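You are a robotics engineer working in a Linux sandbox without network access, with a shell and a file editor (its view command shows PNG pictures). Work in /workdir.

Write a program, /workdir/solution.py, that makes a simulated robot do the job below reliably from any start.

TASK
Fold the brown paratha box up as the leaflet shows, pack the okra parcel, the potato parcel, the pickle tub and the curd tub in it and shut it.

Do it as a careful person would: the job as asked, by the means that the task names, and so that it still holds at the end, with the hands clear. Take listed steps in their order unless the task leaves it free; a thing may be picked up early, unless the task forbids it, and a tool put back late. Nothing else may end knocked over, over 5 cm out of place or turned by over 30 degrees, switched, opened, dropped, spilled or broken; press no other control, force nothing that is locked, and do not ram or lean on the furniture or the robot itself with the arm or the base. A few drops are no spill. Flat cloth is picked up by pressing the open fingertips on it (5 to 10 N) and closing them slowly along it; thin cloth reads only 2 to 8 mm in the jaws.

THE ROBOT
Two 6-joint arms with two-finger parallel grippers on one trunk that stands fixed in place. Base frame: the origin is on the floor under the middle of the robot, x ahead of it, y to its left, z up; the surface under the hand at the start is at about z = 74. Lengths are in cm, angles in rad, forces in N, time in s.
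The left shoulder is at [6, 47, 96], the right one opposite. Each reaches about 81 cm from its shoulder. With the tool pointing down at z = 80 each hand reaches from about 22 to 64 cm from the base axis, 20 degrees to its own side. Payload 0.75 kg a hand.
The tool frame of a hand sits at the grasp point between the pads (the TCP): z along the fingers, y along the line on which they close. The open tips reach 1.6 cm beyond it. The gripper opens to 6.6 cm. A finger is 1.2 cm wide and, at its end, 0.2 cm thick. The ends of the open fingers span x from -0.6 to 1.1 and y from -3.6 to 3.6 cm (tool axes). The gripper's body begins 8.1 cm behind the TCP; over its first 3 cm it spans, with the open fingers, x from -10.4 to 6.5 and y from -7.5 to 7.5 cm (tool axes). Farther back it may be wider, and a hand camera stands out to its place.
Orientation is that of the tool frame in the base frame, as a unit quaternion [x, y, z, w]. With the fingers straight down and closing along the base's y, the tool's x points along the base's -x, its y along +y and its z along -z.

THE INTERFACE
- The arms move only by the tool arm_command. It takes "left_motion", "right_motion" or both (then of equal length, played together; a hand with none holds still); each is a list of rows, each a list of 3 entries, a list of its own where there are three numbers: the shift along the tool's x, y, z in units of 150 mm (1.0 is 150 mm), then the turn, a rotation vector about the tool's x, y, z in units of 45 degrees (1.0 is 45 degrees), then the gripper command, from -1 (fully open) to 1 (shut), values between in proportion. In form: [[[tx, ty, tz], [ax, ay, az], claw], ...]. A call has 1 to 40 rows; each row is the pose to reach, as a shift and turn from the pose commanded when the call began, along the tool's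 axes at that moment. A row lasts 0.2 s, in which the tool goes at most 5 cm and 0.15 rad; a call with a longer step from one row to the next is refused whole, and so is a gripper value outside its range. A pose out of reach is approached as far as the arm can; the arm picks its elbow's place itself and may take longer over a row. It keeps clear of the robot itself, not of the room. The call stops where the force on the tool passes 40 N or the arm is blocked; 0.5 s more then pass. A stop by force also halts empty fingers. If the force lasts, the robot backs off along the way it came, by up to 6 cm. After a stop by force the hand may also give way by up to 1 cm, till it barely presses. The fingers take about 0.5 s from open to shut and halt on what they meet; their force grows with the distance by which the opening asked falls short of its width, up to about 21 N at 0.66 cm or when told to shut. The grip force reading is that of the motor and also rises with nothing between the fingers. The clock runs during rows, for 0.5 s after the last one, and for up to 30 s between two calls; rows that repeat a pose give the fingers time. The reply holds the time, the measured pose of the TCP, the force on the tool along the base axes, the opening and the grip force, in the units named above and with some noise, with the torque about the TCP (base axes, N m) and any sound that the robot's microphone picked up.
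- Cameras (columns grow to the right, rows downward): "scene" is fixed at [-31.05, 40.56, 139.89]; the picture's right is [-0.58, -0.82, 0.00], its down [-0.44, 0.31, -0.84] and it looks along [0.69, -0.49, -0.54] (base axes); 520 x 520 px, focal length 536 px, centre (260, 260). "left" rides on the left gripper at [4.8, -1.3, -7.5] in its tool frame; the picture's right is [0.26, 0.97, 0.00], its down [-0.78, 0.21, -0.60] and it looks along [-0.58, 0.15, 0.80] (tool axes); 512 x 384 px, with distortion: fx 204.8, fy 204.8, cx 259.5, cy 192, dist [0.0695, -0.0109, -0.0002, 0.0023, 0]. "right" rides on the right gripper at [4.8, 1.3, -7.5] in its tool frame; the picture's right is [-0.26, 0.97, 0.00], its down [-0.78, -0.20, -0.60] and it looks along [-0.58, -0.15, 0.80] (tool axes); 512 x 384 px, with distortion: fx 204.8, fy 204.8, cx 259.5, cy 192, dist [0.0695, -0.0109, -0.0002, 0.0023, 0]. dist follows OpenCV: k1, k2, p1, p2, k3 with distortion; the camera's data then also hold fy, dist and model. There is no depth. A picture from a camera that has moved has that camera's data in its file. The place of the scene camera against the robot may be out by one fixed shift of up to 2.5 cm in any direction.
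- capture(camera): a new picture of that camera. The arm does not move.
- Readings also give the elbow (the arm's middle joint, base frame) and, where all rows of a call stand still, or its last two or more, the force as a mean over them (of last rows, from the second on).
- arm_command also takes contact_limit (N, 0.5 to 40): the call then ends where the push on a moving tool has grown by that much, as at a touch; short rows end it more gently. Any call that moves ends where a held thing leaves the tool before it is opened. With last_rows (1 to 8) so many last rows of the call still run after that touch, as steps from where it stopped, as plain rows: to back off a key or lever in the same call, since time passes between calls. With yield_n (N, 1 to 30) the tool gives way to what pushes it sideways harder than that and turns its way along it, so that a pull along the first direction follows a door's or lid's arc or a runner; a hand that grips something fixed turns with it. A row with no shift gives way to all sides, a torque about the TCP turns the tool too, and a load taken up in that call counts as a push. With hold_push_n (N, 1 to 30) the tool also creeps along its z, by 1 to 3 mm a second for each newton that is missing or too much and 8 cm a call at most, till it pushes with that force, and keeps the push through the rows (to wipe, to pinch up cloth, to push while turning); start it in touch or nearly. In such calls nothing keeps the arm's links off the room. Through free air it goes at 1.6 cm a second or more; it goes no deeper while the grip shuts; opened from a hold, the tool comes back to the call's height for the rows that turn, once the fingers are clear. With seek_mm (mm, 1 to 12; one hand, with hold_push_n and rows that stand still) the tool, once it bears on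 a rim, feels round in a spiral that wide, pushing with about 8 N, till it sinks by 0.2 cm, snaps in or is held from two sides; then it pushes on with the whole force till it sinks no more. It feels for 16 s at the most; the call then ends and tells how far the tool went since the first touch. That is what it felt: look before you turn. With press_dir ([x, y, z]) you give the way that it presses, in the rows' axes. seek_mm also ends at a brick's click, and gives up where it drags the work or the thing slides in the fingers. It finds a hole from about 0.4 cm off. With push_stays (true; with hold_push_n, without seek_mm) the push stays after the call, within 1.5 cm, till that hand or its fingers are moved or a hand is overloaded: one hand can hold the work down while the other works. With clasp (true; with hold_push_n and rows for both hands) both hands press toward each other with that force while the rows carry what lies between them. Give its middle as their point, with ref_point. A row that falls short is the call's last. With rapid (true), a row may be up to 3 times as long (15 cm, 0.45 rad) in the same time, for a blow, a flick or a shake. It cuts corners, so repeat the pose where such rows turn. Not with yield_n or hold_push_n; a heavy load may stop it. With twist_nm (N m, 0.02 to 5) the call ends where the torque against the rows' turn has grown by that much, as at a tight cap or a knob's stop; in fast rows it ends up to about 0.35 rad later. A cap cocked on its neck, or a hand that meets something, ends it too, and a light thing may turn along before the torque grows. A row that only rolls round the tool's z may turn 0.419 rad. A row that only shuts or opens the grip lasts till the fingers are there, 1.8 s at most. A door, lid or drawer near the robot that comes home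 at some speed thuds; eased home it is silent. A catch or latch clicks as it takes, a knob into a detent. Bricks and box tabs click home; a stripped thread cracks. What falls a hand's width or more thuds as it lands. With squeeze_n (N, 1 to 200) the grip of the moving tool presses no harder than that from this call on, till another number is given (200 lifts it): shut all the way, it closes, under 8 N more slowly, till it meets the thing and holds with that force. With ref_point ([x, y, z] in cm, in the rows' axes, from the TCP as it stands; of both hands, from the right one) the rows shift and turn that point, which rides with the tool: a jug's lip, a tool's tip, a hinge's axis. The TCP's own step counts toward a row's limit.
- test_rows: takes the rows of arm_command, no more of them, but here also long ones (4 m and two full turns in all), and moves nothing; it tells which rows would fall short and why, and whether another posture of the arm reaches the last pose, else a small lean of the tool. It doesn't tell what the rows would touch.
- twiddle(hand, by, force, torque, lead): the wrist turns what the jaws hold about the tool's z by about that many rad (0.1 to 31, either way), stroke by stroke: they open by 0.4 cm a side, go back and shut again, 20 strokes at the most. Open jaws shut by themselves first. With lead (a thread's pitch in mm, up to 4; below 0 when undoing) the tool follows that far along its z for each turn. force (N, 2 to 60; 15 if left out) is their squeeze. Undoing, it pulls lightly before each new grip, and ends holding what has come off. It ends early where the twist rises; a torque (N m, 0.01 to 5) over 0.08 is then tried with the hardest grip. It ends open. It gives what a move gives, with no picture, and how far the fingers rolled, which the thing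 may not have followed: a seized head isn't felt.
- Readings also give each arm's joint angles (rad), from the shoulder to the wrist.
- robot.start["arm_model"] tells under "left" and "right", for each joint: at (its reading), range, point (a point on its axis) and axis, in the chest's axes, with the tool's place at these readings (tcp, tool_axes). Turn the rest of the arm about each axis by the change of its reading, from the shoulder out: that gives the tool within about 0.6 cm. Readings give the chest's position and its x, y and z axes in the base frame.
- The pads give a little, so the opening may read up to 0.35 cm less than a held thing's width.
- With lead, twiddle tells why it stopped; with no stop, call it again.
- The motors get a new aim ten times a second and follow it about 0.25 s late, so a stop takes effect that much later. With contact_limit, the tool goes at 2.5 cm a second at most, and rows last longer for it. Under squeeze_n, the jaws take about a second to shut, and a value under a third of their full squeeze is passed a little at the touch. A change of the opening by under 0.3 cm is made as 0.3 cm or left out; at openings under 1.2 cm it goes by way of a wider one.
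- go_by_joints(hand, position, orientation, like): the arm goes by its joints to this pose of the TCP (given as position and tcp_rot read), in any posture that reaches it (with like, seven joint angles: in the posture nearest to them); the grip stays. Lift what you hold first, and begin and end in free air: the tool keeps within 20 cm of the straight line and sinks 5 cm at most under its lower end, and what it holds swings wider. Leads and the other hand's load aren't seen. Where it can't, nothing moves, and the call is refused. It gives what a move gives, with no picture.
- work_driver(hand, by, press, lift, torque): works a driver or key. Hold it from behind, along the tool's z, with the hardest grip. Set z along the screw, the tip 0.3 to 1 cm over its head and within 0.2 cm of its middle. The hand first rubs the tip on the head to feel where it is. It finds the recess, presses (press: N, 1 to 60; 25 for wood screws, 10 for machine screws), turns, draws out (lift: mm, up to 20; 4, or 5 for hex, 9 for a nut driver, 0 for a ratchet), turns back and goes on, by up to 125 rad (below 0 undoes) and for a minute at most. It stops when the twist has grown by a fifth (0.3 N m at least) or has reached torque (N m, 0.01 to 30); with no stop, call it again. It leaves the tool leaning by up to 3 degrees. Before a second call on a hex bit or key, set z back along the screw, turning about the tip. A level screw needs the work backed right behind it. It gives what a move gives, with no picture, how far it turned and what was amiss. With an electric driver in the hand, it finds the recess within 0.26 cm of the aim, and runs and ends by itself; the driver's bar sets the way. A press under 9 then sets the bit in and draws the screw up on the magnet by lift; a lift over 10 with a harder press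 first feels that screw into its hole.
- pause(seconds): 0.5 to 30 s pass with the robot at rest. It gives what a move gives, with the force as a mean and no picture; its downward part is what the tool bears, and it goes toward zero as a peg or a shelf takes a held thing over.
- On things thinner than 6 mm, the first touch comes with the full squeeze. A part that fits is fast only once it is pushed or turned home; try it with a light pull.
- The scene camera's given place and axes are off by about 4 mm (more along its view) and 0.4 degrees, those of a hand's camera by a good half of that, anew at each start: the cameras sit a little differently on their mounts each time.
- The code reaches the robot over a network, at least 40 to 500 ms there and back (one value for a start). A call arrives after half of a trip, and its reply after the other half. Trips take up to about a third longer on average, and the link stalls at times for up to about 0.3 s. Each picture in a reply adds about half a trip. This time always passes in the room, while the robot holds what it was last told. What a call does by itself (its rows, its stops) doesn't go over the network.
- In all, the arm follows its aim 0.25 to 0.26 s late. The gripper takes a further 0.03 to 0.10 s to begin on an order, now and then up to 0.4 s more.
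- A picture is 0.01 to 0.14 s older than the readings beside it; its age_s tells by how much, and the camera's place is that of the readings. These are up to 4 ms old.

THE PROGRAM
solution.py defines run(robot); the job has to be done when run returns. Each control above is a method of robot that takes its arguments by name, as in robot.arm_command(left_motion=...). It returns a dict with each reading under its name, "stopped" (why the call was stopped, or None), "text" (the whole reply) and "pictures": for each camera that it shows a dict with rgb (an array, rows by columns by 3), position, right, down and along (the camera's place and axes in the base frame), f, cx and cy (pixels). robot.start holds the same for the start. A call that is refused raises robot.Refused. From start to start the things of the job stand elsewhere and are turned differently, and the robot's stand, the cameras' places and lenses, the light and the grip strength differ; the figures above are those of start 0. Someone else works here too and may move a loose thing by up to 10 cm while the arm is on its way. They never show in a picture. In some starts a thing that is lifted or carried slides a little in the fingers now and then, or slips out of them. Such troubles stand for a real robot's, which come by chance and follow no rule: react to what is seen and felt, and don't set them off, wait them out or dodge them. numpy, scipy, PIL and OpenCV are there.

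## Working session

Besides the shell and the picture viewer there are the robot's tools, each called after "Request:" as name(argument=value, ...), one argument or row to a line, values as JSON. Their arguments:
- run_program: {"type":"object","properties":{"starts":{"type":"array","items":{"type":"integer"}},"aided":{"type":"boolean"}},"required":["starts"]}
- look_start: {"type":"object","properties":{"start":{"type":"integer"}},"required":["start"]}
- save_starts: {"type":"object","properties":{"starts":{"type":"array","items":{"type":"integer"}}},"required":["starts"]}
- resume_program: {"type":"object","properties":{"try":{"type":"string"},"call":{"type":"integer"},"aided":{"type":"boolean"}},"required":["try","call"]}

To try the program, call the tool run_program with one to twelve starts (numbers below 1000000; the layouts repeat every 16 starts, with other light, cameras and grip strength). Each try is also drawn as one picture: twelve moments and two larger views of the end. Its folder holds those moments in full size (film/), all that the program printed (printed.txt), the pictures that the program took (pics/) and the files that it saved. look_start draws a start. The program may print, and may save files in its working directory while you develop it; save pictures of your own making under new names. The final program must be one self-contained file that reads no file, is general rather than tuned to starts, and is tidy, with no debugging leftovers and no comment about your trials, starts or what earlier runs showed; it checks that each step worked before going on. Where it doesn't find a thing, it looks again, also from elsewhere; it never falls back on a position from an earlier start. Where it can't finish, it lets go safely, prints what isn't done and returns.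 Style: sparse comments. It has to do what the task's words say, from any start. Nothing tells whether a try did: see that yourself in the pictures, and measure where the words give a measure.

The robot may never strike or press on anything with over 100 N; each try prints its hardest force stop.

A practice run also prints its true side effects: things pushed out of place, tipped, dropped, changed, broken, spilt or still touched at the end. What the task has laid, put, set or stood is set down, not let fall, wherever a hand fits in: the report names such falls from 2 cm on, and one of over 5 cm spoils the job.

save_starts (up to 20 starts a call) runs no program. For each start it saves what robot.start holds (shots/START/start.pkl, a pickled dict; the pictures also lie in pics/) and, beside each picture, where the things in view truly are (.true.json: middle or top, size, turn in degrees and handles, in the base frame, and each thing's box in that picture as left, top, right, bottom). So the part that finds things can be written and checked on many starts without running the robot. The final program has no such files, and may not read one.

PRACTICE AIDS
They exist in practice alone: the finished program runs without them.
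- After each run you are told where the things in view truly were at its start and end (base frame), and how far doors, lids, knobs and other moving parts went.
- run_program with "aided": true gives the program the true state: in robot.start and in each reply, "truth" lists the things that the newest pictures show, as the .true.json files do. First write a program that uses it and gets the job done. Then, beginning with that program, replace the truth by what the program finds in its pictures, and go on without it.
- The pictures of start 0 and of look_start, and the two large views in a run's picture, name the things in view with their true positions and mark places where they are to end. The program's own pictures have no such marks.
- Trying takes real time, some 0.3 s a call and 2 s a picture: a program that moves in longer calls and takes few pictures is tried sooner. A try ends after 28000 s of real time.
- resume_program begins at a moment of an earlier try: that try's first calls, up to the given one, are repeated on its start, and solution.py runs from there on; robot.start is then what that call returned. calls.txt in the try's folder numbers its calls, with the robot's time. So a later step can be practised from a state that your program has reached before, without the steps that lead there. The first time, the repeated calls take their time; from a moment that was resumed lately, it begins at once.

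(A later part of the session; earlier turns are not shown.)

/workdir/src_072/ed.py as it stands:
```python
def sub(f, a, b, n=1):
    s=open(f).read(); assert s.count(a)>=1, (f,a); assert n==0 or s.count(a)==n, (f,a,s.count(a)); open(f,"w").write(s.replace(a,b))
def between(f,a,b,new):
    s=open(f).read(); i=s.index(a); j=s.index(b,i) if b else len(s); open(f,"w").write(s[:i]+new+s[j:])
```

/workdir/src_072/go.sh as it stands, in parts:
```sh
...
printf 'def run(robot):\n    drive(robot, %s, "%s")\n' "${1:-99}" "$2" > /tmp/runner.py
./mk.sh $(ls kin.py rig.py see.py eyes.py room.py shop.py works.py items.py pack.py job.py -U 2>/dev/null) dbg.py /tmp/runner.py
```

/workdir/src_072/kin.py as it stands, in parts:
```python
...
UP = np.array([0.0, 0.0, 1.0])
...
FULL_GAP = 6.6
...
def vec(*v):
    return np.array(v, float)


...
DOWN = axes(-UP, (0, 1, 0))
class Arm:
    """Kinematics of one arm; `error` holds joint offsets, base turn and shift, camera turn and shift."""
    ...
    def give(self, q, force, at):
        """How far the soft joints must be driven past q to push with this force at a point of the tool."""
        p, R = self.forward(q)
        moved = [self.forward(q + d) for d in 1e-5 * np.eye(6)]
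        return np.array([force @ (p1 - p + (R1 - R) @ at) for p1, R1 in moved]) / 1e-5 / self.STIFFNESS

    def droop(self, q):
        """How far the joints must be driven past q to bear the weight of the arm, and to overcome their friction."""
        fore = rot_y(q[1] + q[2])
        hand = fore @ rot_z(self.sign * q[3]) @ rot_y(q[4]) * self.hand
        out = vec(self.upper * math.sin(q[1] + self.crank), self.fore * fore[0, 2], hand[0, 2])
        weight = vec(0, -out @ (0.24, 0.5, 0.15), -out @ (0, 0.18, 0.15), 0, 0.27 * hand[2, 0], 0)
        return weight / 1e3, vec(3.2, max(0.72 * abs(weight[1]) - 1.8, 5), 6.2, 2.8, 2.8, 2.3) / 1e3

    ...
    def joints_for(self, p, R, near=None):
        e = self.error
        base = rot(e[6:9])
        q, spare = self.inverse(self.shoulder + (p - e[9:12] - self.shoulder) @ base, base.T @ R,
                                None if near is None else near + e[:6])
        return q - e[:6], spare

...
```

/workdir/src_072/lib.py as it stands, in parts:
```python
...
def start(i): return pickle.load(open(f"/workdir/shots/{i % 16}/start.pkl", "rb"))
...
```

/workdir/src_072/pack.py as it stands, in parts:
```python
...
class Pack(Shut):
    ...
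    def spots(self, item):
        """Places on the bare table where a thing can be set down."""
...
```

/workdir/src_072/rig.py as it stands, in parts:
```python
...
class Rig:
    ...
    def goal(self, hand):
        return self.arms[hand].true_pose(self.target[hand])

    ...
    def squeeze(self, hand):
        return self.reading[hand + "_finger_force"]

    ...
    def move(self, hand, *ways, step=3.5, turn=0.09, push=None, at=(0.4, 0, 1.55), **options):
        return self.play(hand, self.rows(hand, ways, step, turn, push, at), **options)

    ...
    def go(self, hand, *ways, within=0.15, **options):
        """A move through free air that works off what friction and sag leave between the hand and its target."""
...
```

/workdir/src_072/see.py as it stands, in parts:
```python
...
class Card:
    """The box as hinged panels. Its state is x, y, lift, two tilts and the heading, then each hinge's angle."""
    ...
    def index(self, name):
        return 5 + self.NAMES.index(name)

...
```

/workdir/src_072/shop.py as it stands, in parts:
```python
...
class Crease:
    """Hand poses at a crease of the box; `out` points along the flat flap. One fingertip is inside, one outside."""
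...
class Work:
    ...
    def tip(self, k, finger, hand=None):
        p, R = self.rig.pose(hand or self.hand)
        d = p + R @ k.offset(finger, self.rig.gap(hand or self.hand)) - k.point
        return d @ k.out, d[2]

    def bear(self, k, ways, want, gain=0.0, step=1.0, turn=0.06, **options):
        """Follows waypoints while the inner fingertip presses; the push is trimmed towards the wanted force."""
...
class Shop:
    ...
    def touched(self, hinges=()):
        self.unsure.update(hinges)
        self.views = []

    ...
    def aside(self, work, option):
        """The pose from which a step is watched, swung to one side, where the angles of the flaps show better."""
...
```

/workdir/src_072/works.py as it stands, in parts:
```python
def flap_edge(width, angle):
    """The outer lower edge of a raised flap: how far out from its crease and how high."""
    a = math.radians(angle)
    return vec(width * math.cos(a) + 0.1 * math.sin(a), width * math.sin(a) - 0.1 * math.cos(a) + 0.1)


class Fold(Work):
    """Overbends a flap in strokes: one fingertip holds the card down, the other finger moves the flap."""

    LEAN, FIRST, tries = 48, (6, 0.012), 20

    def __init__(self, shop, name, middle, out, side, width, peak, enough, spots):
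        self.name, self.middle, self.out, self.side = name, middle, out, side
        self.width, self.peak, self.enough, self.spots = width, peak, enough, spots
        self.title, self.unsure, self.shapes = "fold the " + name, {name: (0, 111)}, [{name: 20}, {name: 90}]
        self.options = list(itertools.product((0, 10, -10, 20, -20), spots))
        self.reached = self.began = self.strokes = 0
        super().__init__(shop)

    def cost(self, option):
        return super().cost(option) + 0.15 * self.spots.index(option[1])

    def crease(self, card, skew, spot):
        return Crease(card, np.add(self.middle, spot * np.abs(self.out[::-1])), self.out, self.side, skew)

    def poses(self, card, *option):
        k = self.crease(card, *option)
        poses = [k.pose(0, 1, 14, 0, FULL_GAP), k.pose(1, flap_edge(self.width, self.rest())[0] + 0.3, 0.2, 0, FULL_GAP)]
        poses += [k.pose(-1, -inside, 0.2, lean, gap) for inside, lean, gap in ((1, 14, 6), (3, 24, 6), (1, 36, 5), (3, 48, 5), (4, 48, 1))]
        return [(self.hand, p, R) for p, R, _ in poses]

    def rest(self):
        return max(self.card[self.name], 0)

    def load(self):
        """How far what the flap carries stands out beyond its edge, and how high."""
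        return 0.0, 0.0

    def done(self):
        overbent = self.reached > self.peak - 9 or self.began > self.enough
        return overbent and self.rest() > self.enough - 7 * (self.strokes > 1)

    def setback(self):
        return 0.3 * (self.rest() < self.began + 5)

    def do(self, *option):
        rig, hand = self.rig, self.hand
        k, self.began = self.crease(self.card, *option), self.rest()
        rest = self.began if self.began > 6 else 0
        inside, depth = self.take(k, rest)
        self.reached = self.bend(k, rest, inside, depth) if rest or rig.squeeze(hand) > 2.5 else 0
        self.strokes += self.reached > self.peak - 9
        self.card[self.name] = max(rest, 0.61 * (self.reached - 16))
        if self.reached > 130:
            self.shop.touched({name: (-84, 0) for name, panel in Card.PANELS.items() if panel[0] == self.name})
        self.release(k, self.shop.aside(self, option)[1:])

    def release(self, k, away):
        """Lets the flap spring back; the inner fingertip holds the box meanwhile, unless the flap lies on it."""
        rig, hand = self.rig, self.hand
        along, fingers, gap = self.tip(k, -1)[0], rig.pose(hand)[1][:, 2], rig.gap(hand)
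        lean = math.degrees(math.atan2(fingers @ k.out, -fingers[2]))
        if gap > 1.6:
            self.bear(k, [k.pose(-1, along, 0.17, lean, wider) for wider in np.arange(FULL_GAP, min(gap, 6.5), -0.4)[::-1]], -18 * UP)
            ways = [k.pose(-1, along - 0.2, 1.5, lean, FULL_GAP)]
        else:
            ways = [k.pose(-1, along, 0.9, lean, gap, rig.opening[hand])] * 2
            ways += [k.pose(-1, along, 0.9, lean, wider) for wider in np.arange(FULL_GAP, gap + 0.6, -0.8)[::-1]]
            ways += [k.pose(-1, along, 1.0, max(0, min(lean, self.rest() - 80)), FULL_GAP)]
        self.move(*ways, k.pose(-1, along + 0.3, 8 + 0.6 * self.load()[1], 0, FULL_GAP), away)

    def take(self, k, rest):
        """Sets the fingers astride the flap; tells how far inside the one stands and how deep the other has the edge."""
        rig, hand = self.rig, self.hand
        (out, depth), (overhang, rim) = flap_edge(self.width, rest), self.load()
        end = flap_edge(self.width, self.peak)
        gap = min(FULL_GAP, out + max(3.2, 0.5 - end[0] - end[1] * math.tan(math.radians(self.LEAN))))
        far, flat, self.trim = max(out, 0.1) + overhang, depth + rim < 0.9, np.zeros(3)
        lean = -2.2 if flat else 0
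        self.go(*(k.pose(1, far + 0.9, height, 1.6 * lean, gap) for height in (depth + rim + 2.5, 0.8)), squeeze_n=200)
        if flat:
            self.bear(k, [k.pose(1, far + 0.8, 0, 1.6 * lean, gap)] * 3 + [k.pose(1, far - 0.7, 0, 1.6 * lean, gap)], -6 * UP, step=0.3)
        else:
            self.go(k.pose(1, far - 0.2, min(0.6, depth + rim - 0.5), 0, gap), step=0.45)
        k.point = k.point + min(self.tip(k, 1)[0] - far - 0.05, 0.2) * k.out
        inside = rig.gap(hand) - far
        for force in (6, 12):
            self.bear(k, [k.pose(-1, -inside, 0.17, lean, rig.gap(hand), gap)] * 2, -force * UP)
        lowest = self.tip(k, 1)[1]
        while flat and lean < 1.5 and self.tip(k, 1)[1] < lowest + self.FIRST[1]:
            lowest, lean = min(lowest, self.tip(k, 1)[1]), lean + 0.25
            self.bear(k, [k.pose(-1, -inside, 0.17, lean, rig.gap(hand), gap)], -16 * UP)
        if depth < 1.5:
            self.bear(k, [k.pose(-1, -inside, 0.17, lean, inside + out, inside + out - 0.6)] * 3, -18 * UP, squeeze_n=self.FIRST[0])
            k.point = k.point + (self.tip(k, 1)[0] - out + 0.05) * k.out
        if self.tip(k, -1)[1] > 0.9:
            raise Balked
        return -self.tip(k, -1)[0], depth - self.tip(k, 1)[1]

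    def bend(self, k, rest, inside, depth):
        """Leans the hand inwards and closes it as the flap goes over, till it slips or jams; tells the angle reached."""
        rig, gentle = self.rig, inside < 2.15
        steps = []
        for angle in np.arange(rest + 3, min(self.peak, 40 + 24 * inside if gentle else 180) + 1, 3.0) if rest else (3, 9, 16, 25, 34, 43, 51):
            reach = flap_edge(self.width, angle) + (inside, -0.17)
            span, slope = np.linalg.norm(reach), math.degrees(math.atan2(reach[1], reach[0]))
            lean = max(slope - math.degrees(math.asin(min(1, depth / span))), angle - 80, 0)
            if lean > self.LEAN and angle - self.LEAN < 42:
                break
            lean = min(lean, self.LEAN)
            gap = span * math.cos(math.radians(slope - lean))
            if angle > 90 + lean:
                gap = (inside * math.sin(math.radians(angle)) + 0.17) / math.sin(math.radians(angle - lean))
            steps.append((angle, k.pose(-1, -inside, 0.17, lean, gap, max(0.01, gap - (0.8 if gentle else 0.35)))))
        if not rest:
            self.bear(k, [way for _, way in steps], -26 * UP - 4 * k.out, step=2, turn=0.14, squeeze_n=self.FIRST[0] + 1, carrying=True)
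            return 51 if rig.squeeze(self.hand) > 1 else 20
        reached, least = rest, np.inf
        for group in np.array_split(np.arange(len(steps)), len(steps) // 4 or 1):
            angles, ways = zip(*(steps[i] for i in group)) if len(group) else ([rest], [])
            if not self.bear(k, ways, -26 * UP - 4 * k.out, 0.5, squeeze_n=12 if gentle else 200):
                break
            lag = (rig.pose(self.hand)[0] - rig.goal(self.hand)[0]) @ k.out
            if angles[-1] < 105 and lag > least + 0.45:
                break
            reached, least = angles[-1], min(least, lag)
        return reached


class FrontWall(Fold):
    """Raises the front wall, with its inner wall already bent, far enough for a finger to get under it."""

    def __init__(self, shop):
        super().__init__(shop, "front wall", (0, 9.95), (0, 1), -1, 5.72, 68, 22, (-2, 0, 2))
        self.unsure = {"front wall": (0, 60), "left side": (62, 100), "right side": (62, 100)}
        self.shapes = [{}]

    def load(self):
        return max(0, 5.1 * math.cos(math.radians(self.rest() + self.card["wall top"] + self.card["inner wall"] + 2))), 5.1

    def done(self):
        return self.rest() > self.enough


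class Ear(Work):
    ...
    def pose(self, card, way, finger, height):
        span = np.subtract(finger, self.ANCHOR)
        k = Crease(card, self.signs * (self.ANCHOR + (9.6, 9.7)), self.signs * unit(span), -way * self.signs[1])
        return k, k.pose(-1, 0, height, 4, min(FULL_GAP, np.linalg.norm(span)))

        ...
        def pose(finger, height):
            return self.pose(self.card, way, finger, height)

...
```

```bash
cd /workdir/src; cp -r ../src ../src_077; cat > /tmp/e1.py <<'EOF'
from ed import *
between("works.py", "class Fold(Work):", "class FrontWall(Fold):", '''class Fold(Work):
    """Overbends a flap in strokes: one fingertip holds the card down, the other finger moves the flap."""

    LEAN, tries = 41, 20

    def __init__(self, shop, name, middle, out, side, width, peak, enough, spots):
        self.name, self.middle, self.out, self.side = name, middle, out, side
        self.width, self.peak, self.enough, self.spots = width, peak, enough, spots
        self.title, self.unsure, self.shapes = "fold the " + name, {name: (0, 111)}, [{name: 20}, {name: 90}]
        self.options = list(itertools.product((0, 10, -10, 20, -20), spots))
        self.reached = self.began = self.strokes = 0
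        super().__init__(shop)

    def cost(self, option):
        return super().cost(option) + 0.15 * self.spots.index(option[1])

    def crease(self, card, skew, spot):
        return Crease(card, np.add(self.middle, spot * np.abs(self.out[::-1])), self.out, self.side, skew)

    def poses(self, card, *option):
        k, out = self.crease(card, *option), flap_edge(self.width, self.rest())[0]
        clear, lean = (0.4, -2.2) if self.flat() else (0.9, 0)
        poses = [k.pose(0, 1, 14, 0, FULL_GAP), k.pose(1, out + clear, 0.2, lean, FULL_GAP)]
        poses += [k.pose(-1, -inside, 0.2, lean, gap)
                  for inside, lean, gap in ((1, 14, 6), (3, 24, 6), (1, 38, 5.5), (3, self.LEAN, 5), (4, self.LEAN, 1))]
        return [(self.hand, p, R) for p, R, _ in poses]

    def rest(self):
        return self.card[self.name] if self.card[self.name] > 6 else 0

    def load(self):
        """How far what the flap carries stands out beyond its edge, and how high."""
        return 0.0, 0.0

    def flat(self):
        return flap_edge(self.width, self.rest())[1] + self.load()[1] < 0.9

    def done(self):
        overbent = self.reached > self.peak - 12 or self.began > self.enough
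        return overbent and self.rest() > self.enough - 7 * (self.strokes > 1)

    def setback(self):
        return 0.3 * (self.rest() < self.began + 5)

    def do(self, *option):
        k, rest, flat = self.crease(self.card, *option), self.rest(), self.flat()
        self.began, self.trim = rest, np.zeros(3)
        inside, depth = self.pick(k, rest) if flat else self.take(k, rest)
        if rest and not flat:
            self.reached = self.bend(k, rest, inside, depth)
        else:
            self.reached = self.swing(k, rest + (16 if flat else 3), inside, depth) if self.rig.squeeze(self.hand) > 2.5 else 0
        self.strokes += self.reached > self.peak - 12
        self.card[self.name] = max(rest, 0.61 * (self.reached - 16))
        if self.reached > 130:
            self.shop.touched({name: (-84, 0) for name, panel in Card.PANELS.items() if panel[0] == self.name})
        self.release(k, self.shop.aside(self, option)[1:])

    def pick(self, k, rest):
        """Pinches a flat flap by its edge, with the outer fingertip a hair above the table, and lifts it a little."""
        rig, hand, (out, depth), lean = self.rig, self.hand, flap_edge(self.width, rest), -2.2
        self.go(*(k.pose(1, out + 0.4, height, lean, FULL_GAP) for height in (2.5, 0.45)), within=0.1, squeeze_n=200)
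        inside, table = rig.gap(hand) - out - 0.4, np.inf
        for force in (6, 14):
            self.bear(k, [k.pose(-1, -inside, 0.17, lean, rig.gap(hand), FULL_GAP)] * 2, -force * UP)
        for _ in range(9):
            outer, inner = self.tip(k, 1)[1], self.tip(k, -1)[1]
            if inner > 0.9:
                raise Balked
            table = min(table, outer)
            if outer > table + self.HAIR and inner - outer < 0.2:
                break
            lean += max(0.2, 5 * (inner - outer - 0.135 + self.HAIR))
            self.bear(k, [k.pose(-1, -inside, 0.17, lean, rig.gap(hand), FULL_GAP)], -20 * UP)
        inside, push = -self.tip(k, -1)[0], -20 * UP - 6 * k.out
        gap = inside + out
        for _ in range(3):
            self.bear(k, [k.pose(-1, -inside, 0.17, lean, gap, gap - 0.55)] * 3, push, squeeze_n=8)
            gap = rig.gap(hand)
            if rig.squeeze(hand) > 3.5:
                break
        k.point = k.point + (self.tip(k, 1)[0] - out + 0.05) * k.out
        inside = -self.tip(k, -1)[0]
        self.bear(k, [k.pose(-1, -inside, 0.17, lean + more, gap, gap - 0.6) for more in (0.4, 0.8, 1.3, 2, 3, 5, 7.5)], push, turn=0.14)
        return inside, depth

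    def take(self, k, rest):
        """Sets the fingers astride the flap; tells how far inside the one stands and how deep the other has the edge."""
        rig, hand = self.rig, self.hand
        (out, depth), (overhang, rim) = flap_edge(self.width, rest), self.load()
        end = flap_edge(self.width, self.peak)
        gap = min(FULL_GAP, out + max(3.2, 0.5 - end[0] - end[1] * math.tan(math.radians(self.LEAN))))
        far = max(out, 0.1) + overhang
        self.go(*(k.pose(1, far + 0.9, height, 0, gap) for height in (depth + rim + 2.5, 0.8)), squeeze_n=200)
        self.go(k.pose(1, far - 0.2, min(0.6, depth + rim - 0.5), 0, gap), step=0.45)
        k.point = k.point + min(self.tip(k, 1)[0] - far - 0.05, 0.2) * k.out
        inside = rig.gap(hand) - far
        for force in (6, 12):
            self.bear(k, [k.pose(-1, -inside, 0.17, 0, rig.gap(hand), gap)] * 2, -force * UP)
        if depth < 1.5:
            self.bear(k, [k.pose(-1, -inside, 0.17, 0, inside + out, inside + out - 0.6)] * 3, -18 * UP, squeeze_n=6)
            k.point = k.point + (self.tip(k, 1)[0] - out + 0.05) * k.out
        if self.tip(k, -1)[1] > 0.9:
            raise Balked
        return -self.tip(k, -1)[0], depth - self.tip(k, 1)[1]

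    def arc(self, k, angles, inside, depth, nip):
        """Poses that lean the hand inwards and close it as the flap goes over, short of where its edge would jam."""
        steps = []
        for angle in angles:
            reach = flap_edge(self.width, angle) + (inside, -0.17)
            span, slope = np.linalg.norm(reach), math.degrees(math.atan2(reach[1], reach[0]))
            lean = max(slope - math.degrees(math.asin(min(1, depth / span))), angle - 80, 0)
            if lean > self.LEAN and angle - self.LEAN < 42:
                break
            lean = min(lean, self.LEAN)
            gap = span * math.cos(math.radians(slope - lean))
            if angle > 90 + lean:
                gap = (inside * math.sin(math.radians(angle)) + 0.17) / math.sin(math.radians(angle - lean))
            steps.append((angle, k.pose(-1, -inside, 0.17, lean, gap, max(0.01, gap - nip))))
        return steps

    def swing(self, k, first, inside, depth):
        """One quick stroke with the edge pinched; tells the angle reached."""
        angles, ways = zip(*self.arc(k, [*np.arange(first, 42, 8), 44, 47, 50, 53], inside, depth, 0.8))
        self.bear(k, ways, -26 * UP - 4 * k.out, step=2, turn=0.14, squeeze_n=8, carrying=True)
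        return angles[-1] if self.rig.squeeze(self.hand) > 1 else 20

    def bend(self, k, rest, inside, depth):
        """A slow stroke, till the flap jams or has gone far enough; tells the angle reached."""
        rig, gentle = self.rig, inside < 2.15
        last = min(self.peak, 40 + 24 * inside if gentle else 180)
        steps = self.arc(k, np.arange(rest + 3, last + 1, 3.0), inside, depth, 0.8 if gentle else 0.35)
        reached, least = rest, np.inf
        for group in np.array_split(np.arange(len(steps)), len(steps) // 4 or 1) if steps else ():
            angles, ways = zip(*(steps[i] for i in group))
            if not self.bear(k, ways, -26 * UP - 4 * k.out, 0.5, squeeze_n=12 if gentle else 200):
                break
            lag = (rig.pose(self.hand)[0] - rig.goal(self.hand)[0]) @ k.out
            if angles[-1] < 105 and lag > least + 0.45:
                break
            reached, least = angles[-1], min(least, lag)
        return reached

    def release(self, k, away):
        """Lets the flap spring back; the inner fingertip holds the box meanwhile, unless the flap lies on it."""
        rig, hand = self.rig, self.hand
        along, fingers, gap = self.tip(k, -1)[0], rig.pose(hand)[1][:, 2], rig.gap(hand)
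        lean = min(self.LEAN, math.degrees(math.atan2(fingers @ k.out, -fingers[2])))
        if gap > 1.6:
            self.bear(k, [k.pose(-1, along, 0.17, lean, wider) for wider in np.arange(FULL_GAP, min(gap, 6.5), -0.4)[::-1]], -18 * UP)
            ways = [k.pose(-1, along - 0.2, 1.5, lean, FULL_GAP)]
        else:
            ways = [k.pose(-1, along, 0.9, lean, gap, rig.opening[hand])] * 2
            ways += [k.pose(-1, along, 0.9, lean, wider) for wider in np.arange(FULL_GAP, gap + 0.6, -0.8)[::-1]]
            ways += [k.pose(-1, along, 1.0, max(0, min(lean, self.rest() - 80)), FULL_GAP)]
        self.move(*ways, k.pose(-1, along + 0.3, 8 + 0.6 * self.load()[1], 0, FULL_GAP), away)


''')
sub("works.py", "    LEAN, tries = 41, 20\n", "    LEAN, HAIR, tries = 41, 0.014, 20\n")
EOF
cat ed.py; PYTHONPATH=. python3 /tmp/e1.py; grep -n "class FrontWall" works.py; cat pack.py
```

```text
def sub(f, a, b, n=1):
    s=open(f).read(); assert s.count(a)>=1, (f,a); assert n==0 or s.count(a)==n, (f,a,s.count(a)); open(f,"w").write(s.replace(a,b))
def between(f,a,b,new):
    s=open(f).read(); i=s.index(a); j=s.index(b,i) if b else len(s); open(f,"w").write(s[:i]+new+s[j:])
168:class FrontWall(Fold):


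class Shut(Work):
    """Lifts the lid over from behind, then spans it with the open fingers, which bend its flap in behind the front wall."""

    title, tries = "shut the lid with its flaps inside", 3
    options = [(0,), (12,), (24,), (-12,)]
    shapes = [{}, {"back wall": 90, "lid": 20}]
    SWING = [(25, 10, 16), (45, 14, 14), (65, 16, 11), (80, 18, 9), (90, 20, 8), (90, 35, 9), (90, 50, 12), (90, 62, 14.5)]
    LOOKOUTS = (7, 25, 19), (-10, 24, 22)
    LOOSE, SPRUNG = {"back wall": (0, 96), "lid": (15, 99), "lid flap": (0, 99)}, (25, 38)

    @staticmethod
    def hinge(card, skew):
        return Crease(card, (0, -9.95), (0, -1), 1, skew)

    @staticmethod
    def spanning(k, lid, lean, gap, off=0.15):
        return k.pose(1, *on_lid(90, lid, 14.52, off), lean, gap)

    def tucking(self, k, lid, flap):
        along, down = vec(4.8, 0.2) + 3.2 * polar(flap)
        return self.spanning(k, lid, math.degrees(math.atan2(down, along)) + lid - 90, math.hypot(along, down))

    def lifting(self, k, wall, lid, flap):
        """The way of the shut fingers down behind the lid, in under it and up with it."""
        swing = [station for station in self.SWING if sum(station[:2]) > min(wall + lid + 5, 135)]
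        under, end = on_lid(wall, lid, swing[0][2], 3), on_lid(wall, lid, 19.22)
        if wall + lid < 30:
            under = vec(21, np.clip(end[1] - 1.2, 0.5, 1.5))
        behind = max(under[0], end[0], end[0] + 4.5 * polar(wall + lid + flap)[0]) + 2.2
        entry = [k.pose(0, *place, -50, 0) for place in ((behind, max(16, under[1])), (behind, max(2.5, under[1])), under)]
        return entry, [k.pose(1, *on_lid(w, l, d, 0.15), -50 + 0.6 * max(0, w + l - 125), 0) for w, l, d in swing]

    def poses(self, card, skew):
        k, slid = self.hinge(card, skew), self.hinge(card.posed(card.place + card.towards(0, 3)), skew)
        entry, swing = self.lifting(k, 18, 0, 60)
        look = Crease(card, (-5, -4), (0, -1), 1).pose(0, 0, 18, 0, 0)
        ways = [look] + entry + swing[::2] + [self.spanning(slid, 62, -34, FULL_GAP), self.tucking(slid, 81, 100), self.spanning(slid, 90, 0, 3)]
        return [("right", p, R) for p, R, _ in ways]

    def observe(self, lowest, *guesses):
        """Has the left hand look at the lid from two places in front of the box; tells if it was made out."""
        card, shop, was = self.card, self.shop, self.card.state
        for wall, lid in guesses:
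            card.state = was.copy()
            card["back wall"], card["lid"] = wall, lid
            shop.touched(dict(self.LOOSE, **{"back wall": (lowest, 96)}))
            for place in self.LOOKOUTS:
                shop.fly("left", *shop.vantage("left", card.at(0, 3, 3), card.at(*place)))
                share = shop.track("left")
            if share > 0.5:
                break
        self.rig.park("left", shop.over)
        return share > 0.5

    def done(self):
        return self.card["back wall"] + self.card["lid"] > 173 and self.card["lid flap"] > 60

    def do(self, skew):
        card, shop = self.card, self.shop
        k = self.hinge(card, skew)
        entry, swing = self.lifting(k, card["back wall"], card["lid"], card["lid flap"])
        shop.fly("right", *entry[0])
        self.go(*entry[1:], squeeze_n=200, within=0.3)
        try:
            self.move(*swing, step=1.5)
            self.move(*(self.spanning(k, 62, -34, gap) for gap in (0, 3, FULL_GAP)))
            card.state[:2] += card.towards(0, 2)[:2]
            if not self.observe(84, (90, 52)):
                raise Balked
            self.tuck(self.hinge(card, skew))
        except Balked:
            card["back wall"], card["lid"] = self.SPRUNG
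            shop.touched(self.LOOSE)
            raise

    def tuck(self, k):
        self.go(*(self.spanning(k, lid, lean, FULL_GAP) for lid, lean in ((62, -34), (66, -10), (70, 5))), step=0.8)
        for stations in (((70, 75), (70, 90), (70, 105), (70, 113)), ((75, 113), (80, 113)), ((81, 100),)):
            self.move(*(self.tucking(k, *station) for station in stations), step=0.3)
        self.move(*(self.spanning(k, *station) for station in ((82, 12, 5.6), (82, -8, 5.6), (85, -5, 3), (90, 0, 3))), step=0.6)
        self.move(*[self.spanning(k, 90, 0, 3)] * 2, push=-8 * UP)
        self.card["lid flap"] = 86
        self.move(self.spanning(k, 90, 0, 3, 2), step=1)
        self.move(self.spanning(k, 90, 0, 3, 14))

    def check(self, option):
        return self.observe(0, (90, 90), self.SPRUNG) and self.done()


Carry = collections.namedtuple("Carry", "item hand grasp source target")


class Pack(Shut):
    """Carries the things into the box; what one hand cannot bring there is first set down between the hands."""

    title, shapes = "pack the box", [{}, {"back wall": 90}]
    GRASPS = list(itertools.product((0, 12, 24, -12), (0, 5, -5)))
    HAULS = list(itertools.product((0, 12, -12), (10, 13, 16, 19, 22, -10, -13, -16, -19, -22)))
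    SPOTS = np.mgrid[24:53:2.0, -22:23:2.0].reshape(2, -1).T
    SEARCH = [(45, 14), (42, -6), (42, 32), (58, 8), (36, -26), (30, 10)]

    def __init__(self, shop, items):
        super().__init__(shop)
        self.items, self.overview, self.misses = items, None, collections.Counter()

    def liking(self, places):
        return np.minimum(-31 - places[:, 1], 0) / 4

    def slot(self, item, card):
        x, y, heading = item.slot
        return vec(*card.at(x, y, 0.2), card.heading + math.radians(heading))

    def poses(self, card, skew):
        return super().poses(card, skew) + [("right", *self.hold(self.slot(item, card), skew, 0)) for item in self.items[:2]]

    def packed(self, item):
        if item.place is None:
            return False
        off = item.place - self.slot(item, self.card)
        return np.abs(off[:2] @ rot_z(self.card.heading)[:2, :2]).max() < 1.1 and (isinstance(item, Tub) or abs(math.sin(off[3])) < 0.2)

    def check(self, option):
        return all(map(self.packed, self.items))

    @staticmethod
    def hold(places, skew, tilt):
        """The pose of a hand that holds a thing at this place, with the fingers leaning sideways and along their closing line."""
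        R = rot_z(places[..., 3] - math.pi / 2) @ rot_about(0, math.radians(tilt)) @ DOWN @ rot_y(math.radians(skew))
        return places[..., :3] + (1.1 + 0.012 * abs(tilt)) * UP - R @ vec(0.3, 0, 1.55), R

    def in_box(self, points):
        """How far points lie inside the walls of the box."""
        return 9.45 - np.abs((points[..., :2] - self.card.centre[:2]) @ rot_z(self.card.heading)[:2, :2]).max(-1)

    def free(self, item, points):
        """How far points are from the other things and the walls of the box."""
        others = [other.apart(points) for other in self.items if other is not item and other.place is not None]
        return np.minimum.reduce(others + [np.abs(self.in_box(points))])

    def spare(self, hand, places, grasp):
        p, R = self.hold(places, *grasp)
        return np.minimum(self.rig.arms[hand].slack(p, R), self.rig.arms[hand].slack(p + 7 * UP, R))

    def ease(self, hand, item, places):
        """For each grasp and place: the merit of the best way round to hold the thing, and the place turned that way."""
        turned = places[:, None] + item.TURNS[:, None] * (0, 0, 0, 1)
        tips = np.array([(x * (item.WIDTH / 2 + 0.7), y * 0.7, 0) for x in (1, -1) for y in (1, -1)])
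        room = self.free(item, turned[..., None, :3] + tips @ rot_z(-turned[..., 3])).min(-1) + 0.5
        merit = []
        for skew, tilt in self.GRASPS:
            slack = np.minimum(self.spare(hand, turned, (skew, tilt)), np.minimum(room, 1))
            spin = np.abs(self.rig.arms[hand].joints_for(*self.hold(turned, skew, tilt))[0][..., 5])
            cost = 0.1 * spin + abs(skew) / 120 + abs(tilt) / 6 + 0.25 * self.misses[item, hand, (skew, tilt)]
            merit.append(slack - 1 + 4 * np.minimum(slack - 0.2, 0) - cost)
        return np.max(merit, -1), turned[np.arange(len(places)), np.argmax(merit, -1)]

    def leg(self, hand, item, sources, targets):
        """The merits of carries from a place to places, or from places to a place, and a function that gives one of them."""
        (take, sources), (put, targets) = self.ease(hand, item, sources), self.ease(hand, item, targets)
        merit, grasp = (take + put).max(0), (take + put).argmax(0)
        return merit, lambda k: Carry(item, hand, self.GRASPS[grasp[k]], *(ends[grasp[k], k % ends.shape[1]] for ends in (sources, targets)))

    def spots(self, item):
        """Places on the bare table where a thing can be set down."""
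        headings = np.radians(np.arange(0, 180, 30) if isinstance(item, Parcel) else [0])
        places = np.array([(x, y, TABLE, heading) for x, y in self.SPOTS for heading in headings])
        points, room, view = item.outline(places, 1.5, 0.7), self.shop.room, self.overview
        pixels = view.project(points)
        covered = (view.sample(view.clear, pixels) - view.sample(view.bare, pixels)).mean(1)
        slack = np.minimum.reduce([room.clearance(points), points[..., 0].min(1) - room.edge, self.free(item, points).min(1) - 1,
                                   -2 - self.in_box(points).max(1), 2 - 6 * covered])
        return places[slack > 0], np.minimum(slack[slack > 0], 1.5) / 2

    def carry(self, item, aside=False):
        """The next carry of a thing on its way into the box; with `aside`, one that ends on the table."""
        here, slot = item.place[None], self.slot(item, self.card)[None]
        merit, carry = max((self.leg(hand, item, here, slot) for hand in HANDS), key=lambda leg: leg[0][0])
        best, way = -np.inf if aside else merit[0], carry(0)
        spots, liking = self.spots(item) if best < -2 else ([], [])
        if len(spots):
            onward = np.maximum(*(self.leg(hand, item, spots, slot)[0] for hand in HANDS)) + liking - 1
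            for hand in HANDS:
                merit, carry = self.leg(hand, item, here, spots)
                if (merit + onward).max() > best:
                    best, way = (merit + onward).max(), carry((merit + onward).argmax())
        if best < -25:
            raise Trouble("the hands do not reach the " + item.name)
        return way

    def haul(self, item):
        """For a thing that only leaning fingers reach: a slide along their closing line, till they can stand upright."""
        ways = []
        for hand, turn, (skew, tilt) in itertools.product(HANDS, item.TURNS, self.HAULS):
            source = item.place + (0, 0, 0, turn)
            targets = source - np.sign(tilt) * np.arange(1.5, 12, 0.25)[:, None] * vec(*polar(math.degrees(source[3])), 0, 0)
            near, slack = self.spare(hand, targets, (skew, 0)) > 0.6, self.spare(hand, source, (skew, tilt))
            if near.any() and slack > -0.2:
                cost = abs(tilt) / 10 + abs(skew) / 120 + near.argmax() / 40 + 0.25 * self.misses[item, hand, (skew, tilt)]
                ways.append((cost - 3 * min(slack, 0.2), Carry(item, hand, (skew, tilt), source, targets[near.argmax()])))
        if not ways:
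            raise Trouble("the hands do not reach the " + item.name)
        return min(ways, key=lambda way: way[0])[1]

    def route(self, item):
        """What to move next for the sake of a thing: the thing itself, or another that bars its way."""
        turned = item.place + item.TURNS[:, None] * (0, 0, 0, 1)
        if max(self.spare(hand, turned, grasp).max() for hand in HANDS for grasp in self.GRASPS) > 0:
            return self.carry(item)
        way = self.haul(item)
        track = item.outline(np.linspace(way.source, way.target, 6), 0.6, 0)
        barring = [other for other in self.items if other is not item and other.place is not None and other.apart(track).min() < 0]
        return self.carry(barring[0], aside=True) if barring else way

    def foot(self, point):
        return TABLE + (0.2 if self.in_box(point) > 0 else 0.4 if self.shop.room.clearance(point[None] * (1, 1, 0) + TABLE * UP) < -1 else 0)

    def sight(self, item, view, near, reach):
        """Looks for a thing round a place, but not where another one has shown more plainly; tells if it is there."""
        score, place = item.spot(view, vec(*near[:2], self.foot(near[:3])), reach)
        if score > 0.55:
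            score, place = item.spot(view, vec(*place[:2], self.foot(place[:3])), 0.5)
        rivals = [other.score for other in self.items if other is not item and other.place is not None and other.apart(place) < 1.5]
        if score <= max(rivals + [0.55]):
            return False
        item.score, item.place = score, place
        return True

    def find(self, item):
        """Looks for a thing round where it was last seen, then all over the table."""
        shop = self.shop
        for x, y in ([] if item.place is None else [item.place[:2]]) + self.SEARCH + [self.card.centre[:2]]:
            hand, target = HANDS[int(y < -12)], vec(x, y, TABLE + 2)
            self.rig.park(partner(hand), shop.over)
            shop.fly(hand, *shop.vantage(hand, target, target + (-10, 5 if hand == "left" else -5, 22)))
            self.overview = shop.eyes.view(hand)
            found = [other for other in self.items if (other is item or not self.packed(other)) and self.sight(other, self.overview, target, 27)]
            if item in found:
                return
        raise Trouble("the %s was not found" % item.name)

    def fetch(self, item, hand, grasp, source, target):
        """Hovers over a thing, and moves it if it is where the hand expects it."""
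        rig, shop = self.rig, self.shop
        (p, R), gap = self.hold(source, *grasp), 6.2 - 0.035 * abs(grasp[1])
        rig.park(partner(hand), shop.over)
        shop.fly(hand, p + 8 * UP, R, gap)
        seen = self.sight(item, shop.eyes.view(hand), source, 12)
        turn = wrap(2 * (item.place[3] - source[3])) / 2 if isinstance(item, Parcel) else 0
        if seen and (np.linalg.norm(item.place[:2] - source[:2]) > 1.3 or abs(turn) > 0.15):
            return
        self.misses[item, hand, grasp] += 1
        if not seen:
            return self.find(item)
        source = vec(*item.place[:3], source[3] + turn)
        p, R = self.hold(source, *grasp)
        self.go((p + 3 * UP, R), hand=hand)
        self.move((p, R), hand=hand, step=1.0)
        if rig.pose(hand)[0][2] > p[2] + 0.7:
            raise Balked
        rig.grip(hand, 0, squeeze_n=5)
        rig.grip(hand, 0)
        if grasp in self.HAULS:
            stations = zip(np.linspace(source, target, 7)[1:], np.linspace(grasp[1], 0, 7)[1:])
            arrived = rig.go(hand, *(self.hold(place, grasp[0], tilt) for place, tilt in stations), step=0.6, within=0.3)
        elif not (arrived := self.bring(hand, item, *self.hold(target, *grasp))):
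            self.bring(hand, item, p, R)
        p, R = rig.goal(hand)
        rig.grip(hand, min(rig.gap(hand) + 1.0, FULL_GAP))
        self.move((p + 3 * UP, R), (p + 8 * UP, R, gap), hand=hand)
        item.place = target if arrived else vec(*p[:2], *item.place[2:])
        view = shop.eyes.view(hand)
        self.recheck(view)
        if not (arrived and self.sight(item, view, target, 6)):
            self.find(item)

    def recheck(self, view):
        """Follows the box if a picture plainly shows it elsewhere."""
        card = self.card.posed()
        seen = len(card.outline_in(view, card.state)[0]) > 120 and card.track([view], {}) > 0.7
        if seen and np.abs((card.place - self.card.place) * (1, 1, 12)).max() > 1:
            self.card.state[[0, 1, 5]] = card.place

    def holds(self, hand, item):
        return item.WIDTH - 0.9 < self.rig.gap(hand) < item.WIDTH + 0.7

    def bring(self, hand, item, p, R):
        """Lifts the held thing no higher than need be and sets it down at a pose; tells if nothing went amiss."""
        rig = self.rig
        p0, R0 = rig.goal(hand)
        height = p[2] + (7.5 if self.in_box(np.linspace(p0, p, 12)).max() > -8 else 4.9)
        return (self.holds(hand, item) and rig.go(hand, (vec(*p0[:2], height), R0), within=0.3, carrying=True)
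                and self.holds(hand, item) and rig.fly(hand, p + 4 * UP, R, 0, height, carrying=True)
                and rig.go(hand, (p + 3.1 * UP, R), carrying=True) and self.holds(hand, item)
                and rig.move(hand, (p + 0.05 * UP, R), step=0.8, carrying=True))

    def do(self, skew):
        for item in self.items:
            for _ in range(12):
                if item.place is None:
                    self.find(item)
                if self.packed(item):
                    break
                way = self.route(item)
                try:
                    self.fetch(*way)
                except Balked:
                    self.shop.withdraw(1.2)
                    self.find(way.item)
            else:
                raise Trouble("could not pack the " + item.name)
```

```bash
cd /workdir/src; cat o4.py | cut -c1-220; python3 - <<'EOF'
from lib import *
a=Arm("right",start(0)); print(a.range.T)
for p in ((24,-30,76),(24,-47,76),(30,-20,76),(60,-20,76),(25,-10,76)):
    q=a.joints_for(vec(*p),DOWN)[0]; print(p,q,(a.give(q,-26*UP,vec(0,0,1.5))*1000),a.droop(q)[0]*1000)
EOF
grep -h "^TAKE.*front wall" ../runs/072_start*/log.txt | cut -c1-60 | awk '{print $6,$8,$10}' | tr '\n' '|'; grep -n "off_trunk\|BODY\|TRUNK" *.py | grep -v "^[a-z][0-9]"
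```

```text
from o2 import *
from plot import scatter
T=[d for d in S if d["x"]]
P=np.array([(d["x"],d["y"],d["z"]) for d in T]); R=np.array([d["R"] for d in T]); z=P[:,2]
def pts(v): 
    a=v[1:].reshape(-1,3); return np.vstack([a,a*(1,-1,1)])
def model(v): return v[0]-(R[:,0,:]@pts(v).T).min(1)
low=z<77
v0=np.r_[17.4, -10.4,0,-10, 6.5,0,-9, 2.5,7.5,-9, -2.5,7.5,-9, 0,4,2.5, 0,0,-20]
best=None; rng=np.random.default_rng(0)
def res(v):
    e=P[:,0]-model(v); return np.r_[np.where(e>0,4*e,np.where(low,np.maximum(e,-1.5),0)),0.1*(v-v0)]
for t in range(12):
    r=least_squares(res,(v0 if best is None else best.x)+rng.normal(size=len(v0))*(t>0)*0.9,max_nfev=80)
    if best is None or r.cost<best.cost: best=r
v=best.x; e=P[:,0]-model(v); print(v[0]); print(v[1:].reshape(-1,3));  print("low",np.percentile(e[low],[0.5,2,10,50,90,98,99.5]),"all",np.percentile(e,[90,98,99.5,100]))
sheet([scatter(P[:,1],e.clip(-3),z,"res vs y; z"),scatter(R[:,0,2],e.clip(-3),z,"res vs fingers.x; z"),scatter(R[:,0,0],e.clip(-3),z,"res vs toolx.x; z")],3)
[[-3.05 -1.82  0.03 -3.05 -1.83 -3.05]
 [ 3.05  1.22  3.11  3.05  2.2   3.05]]
(24, -30, 76) [0.76 0.25 2.5  0.   0.4  0.76] [ 0.   26.82 15.12 -0.   -0.    0.  ] [ 0.   -8.97 -2.09  0.    0.    0.  ]
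(24, -47, 76) [0.   0.14 2.73 0.   0.27 0.  ] [ 0.   19.5  10.36 -0.   -0.    0.  ] [ 0.   -6.39 -1.43  0.    0.    0.  ]
(30, -20, 76) [0.84 0.46 2.06 0.   0.62 0.84] [ 0.   39.14 22.82 -0.   -0.    0.  ] [  0.   -13.23  -3.16   0.     0.     0.  ]
(60, -20, 76) [0.46 1.29 0.37 0.   1.48 0.46] [ 0.   65.4  38.86 -0.   -0.    0.  ] [  0.   -22.26  -5.38   0.     0.     0.  ]
(25, -10, 76) [1.1  0.57 1.82 0.   0.75 1.1 ] [ 0.   45.06 26.46 -0.   -0.    0.  ] [  0.   -15.27  -3.66   0.    -0.     0.  ]
0 0.8 0.07|20 1.5 2.12|0 0.7 -0.02|21 1.4 2.10|0 0.8 0.06|22 1.4 2.21|0 0.7 0.02|18 1.4 1.85|0 0.7 0.06|20 1.3 2.00|0 0.8 0.11|21 1.4 2.09|0 0.8 0.07|19 1.4 1.97|0 0.7 0.06|19 1.3 1.96|0 0.7 0.05|20 1.3 1.95|0 0.7 0.13|20 1.2 2.09|0 0.8 0.02|20 1.2 1.97|0 0.7 0.07|17 1.2 1.78|kin.py:18:TRUNK = 17.4
kin.py:81:    BODY = np.array([(x, y, z) for x, y in ((-10.4, 0), (6.5, 0), (2.5, 7.5), (2.5, -7.5), (-2.5, 7.5), (-2.5, -7.5))
kin.py:151:    def off_trunk(self, p, R):
kin.py:152:        return p[..., 0] + (R[..., 0, :] @ self.BODY.T).min(-1) - TRUNK - 0.8
kin.py:159:        return np.minimum.reduce([spare - 0.3, limits, wrist, self.off_trunk(p, R)])
rig.py:155:        near = min(arm.off_trunk(*poses[0]), arm.off_trunk(*poses[-1]), 1)
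rig.py:159:            aside = np.maximum(vec(near - arm.off_trunk(p, R), 0, low - p[2]), 0)
room.py:7:    HAND = np.vstack([Arm.BODY, [(0.4, 3.5, 1.6), (0.4, -3.5, 1.6), (0.4, 5, -3), (0.4, -5, -3)]])
room.py:33:        off_trunk = np.where(points[..., 2] > TABLE + 0.7, points[..., 0] - TRUNK - 1.2, np.inf).min(-1)
room.py:34:        return np.minimum.reduce([self.clearance(points) - 0.5, off_trunk, points[..., 0].mean(-1) - self.edge - 3.5])
see.py:127:        seen = (view.sample(view.clear, pixels) > 0.5) & (points[:, 0] > TRUNK + 0.5)
see.py:317:        return self.sample(self.evidence, self.project(points)) * (points[..., 0] > TRUNK + 0.5)
```

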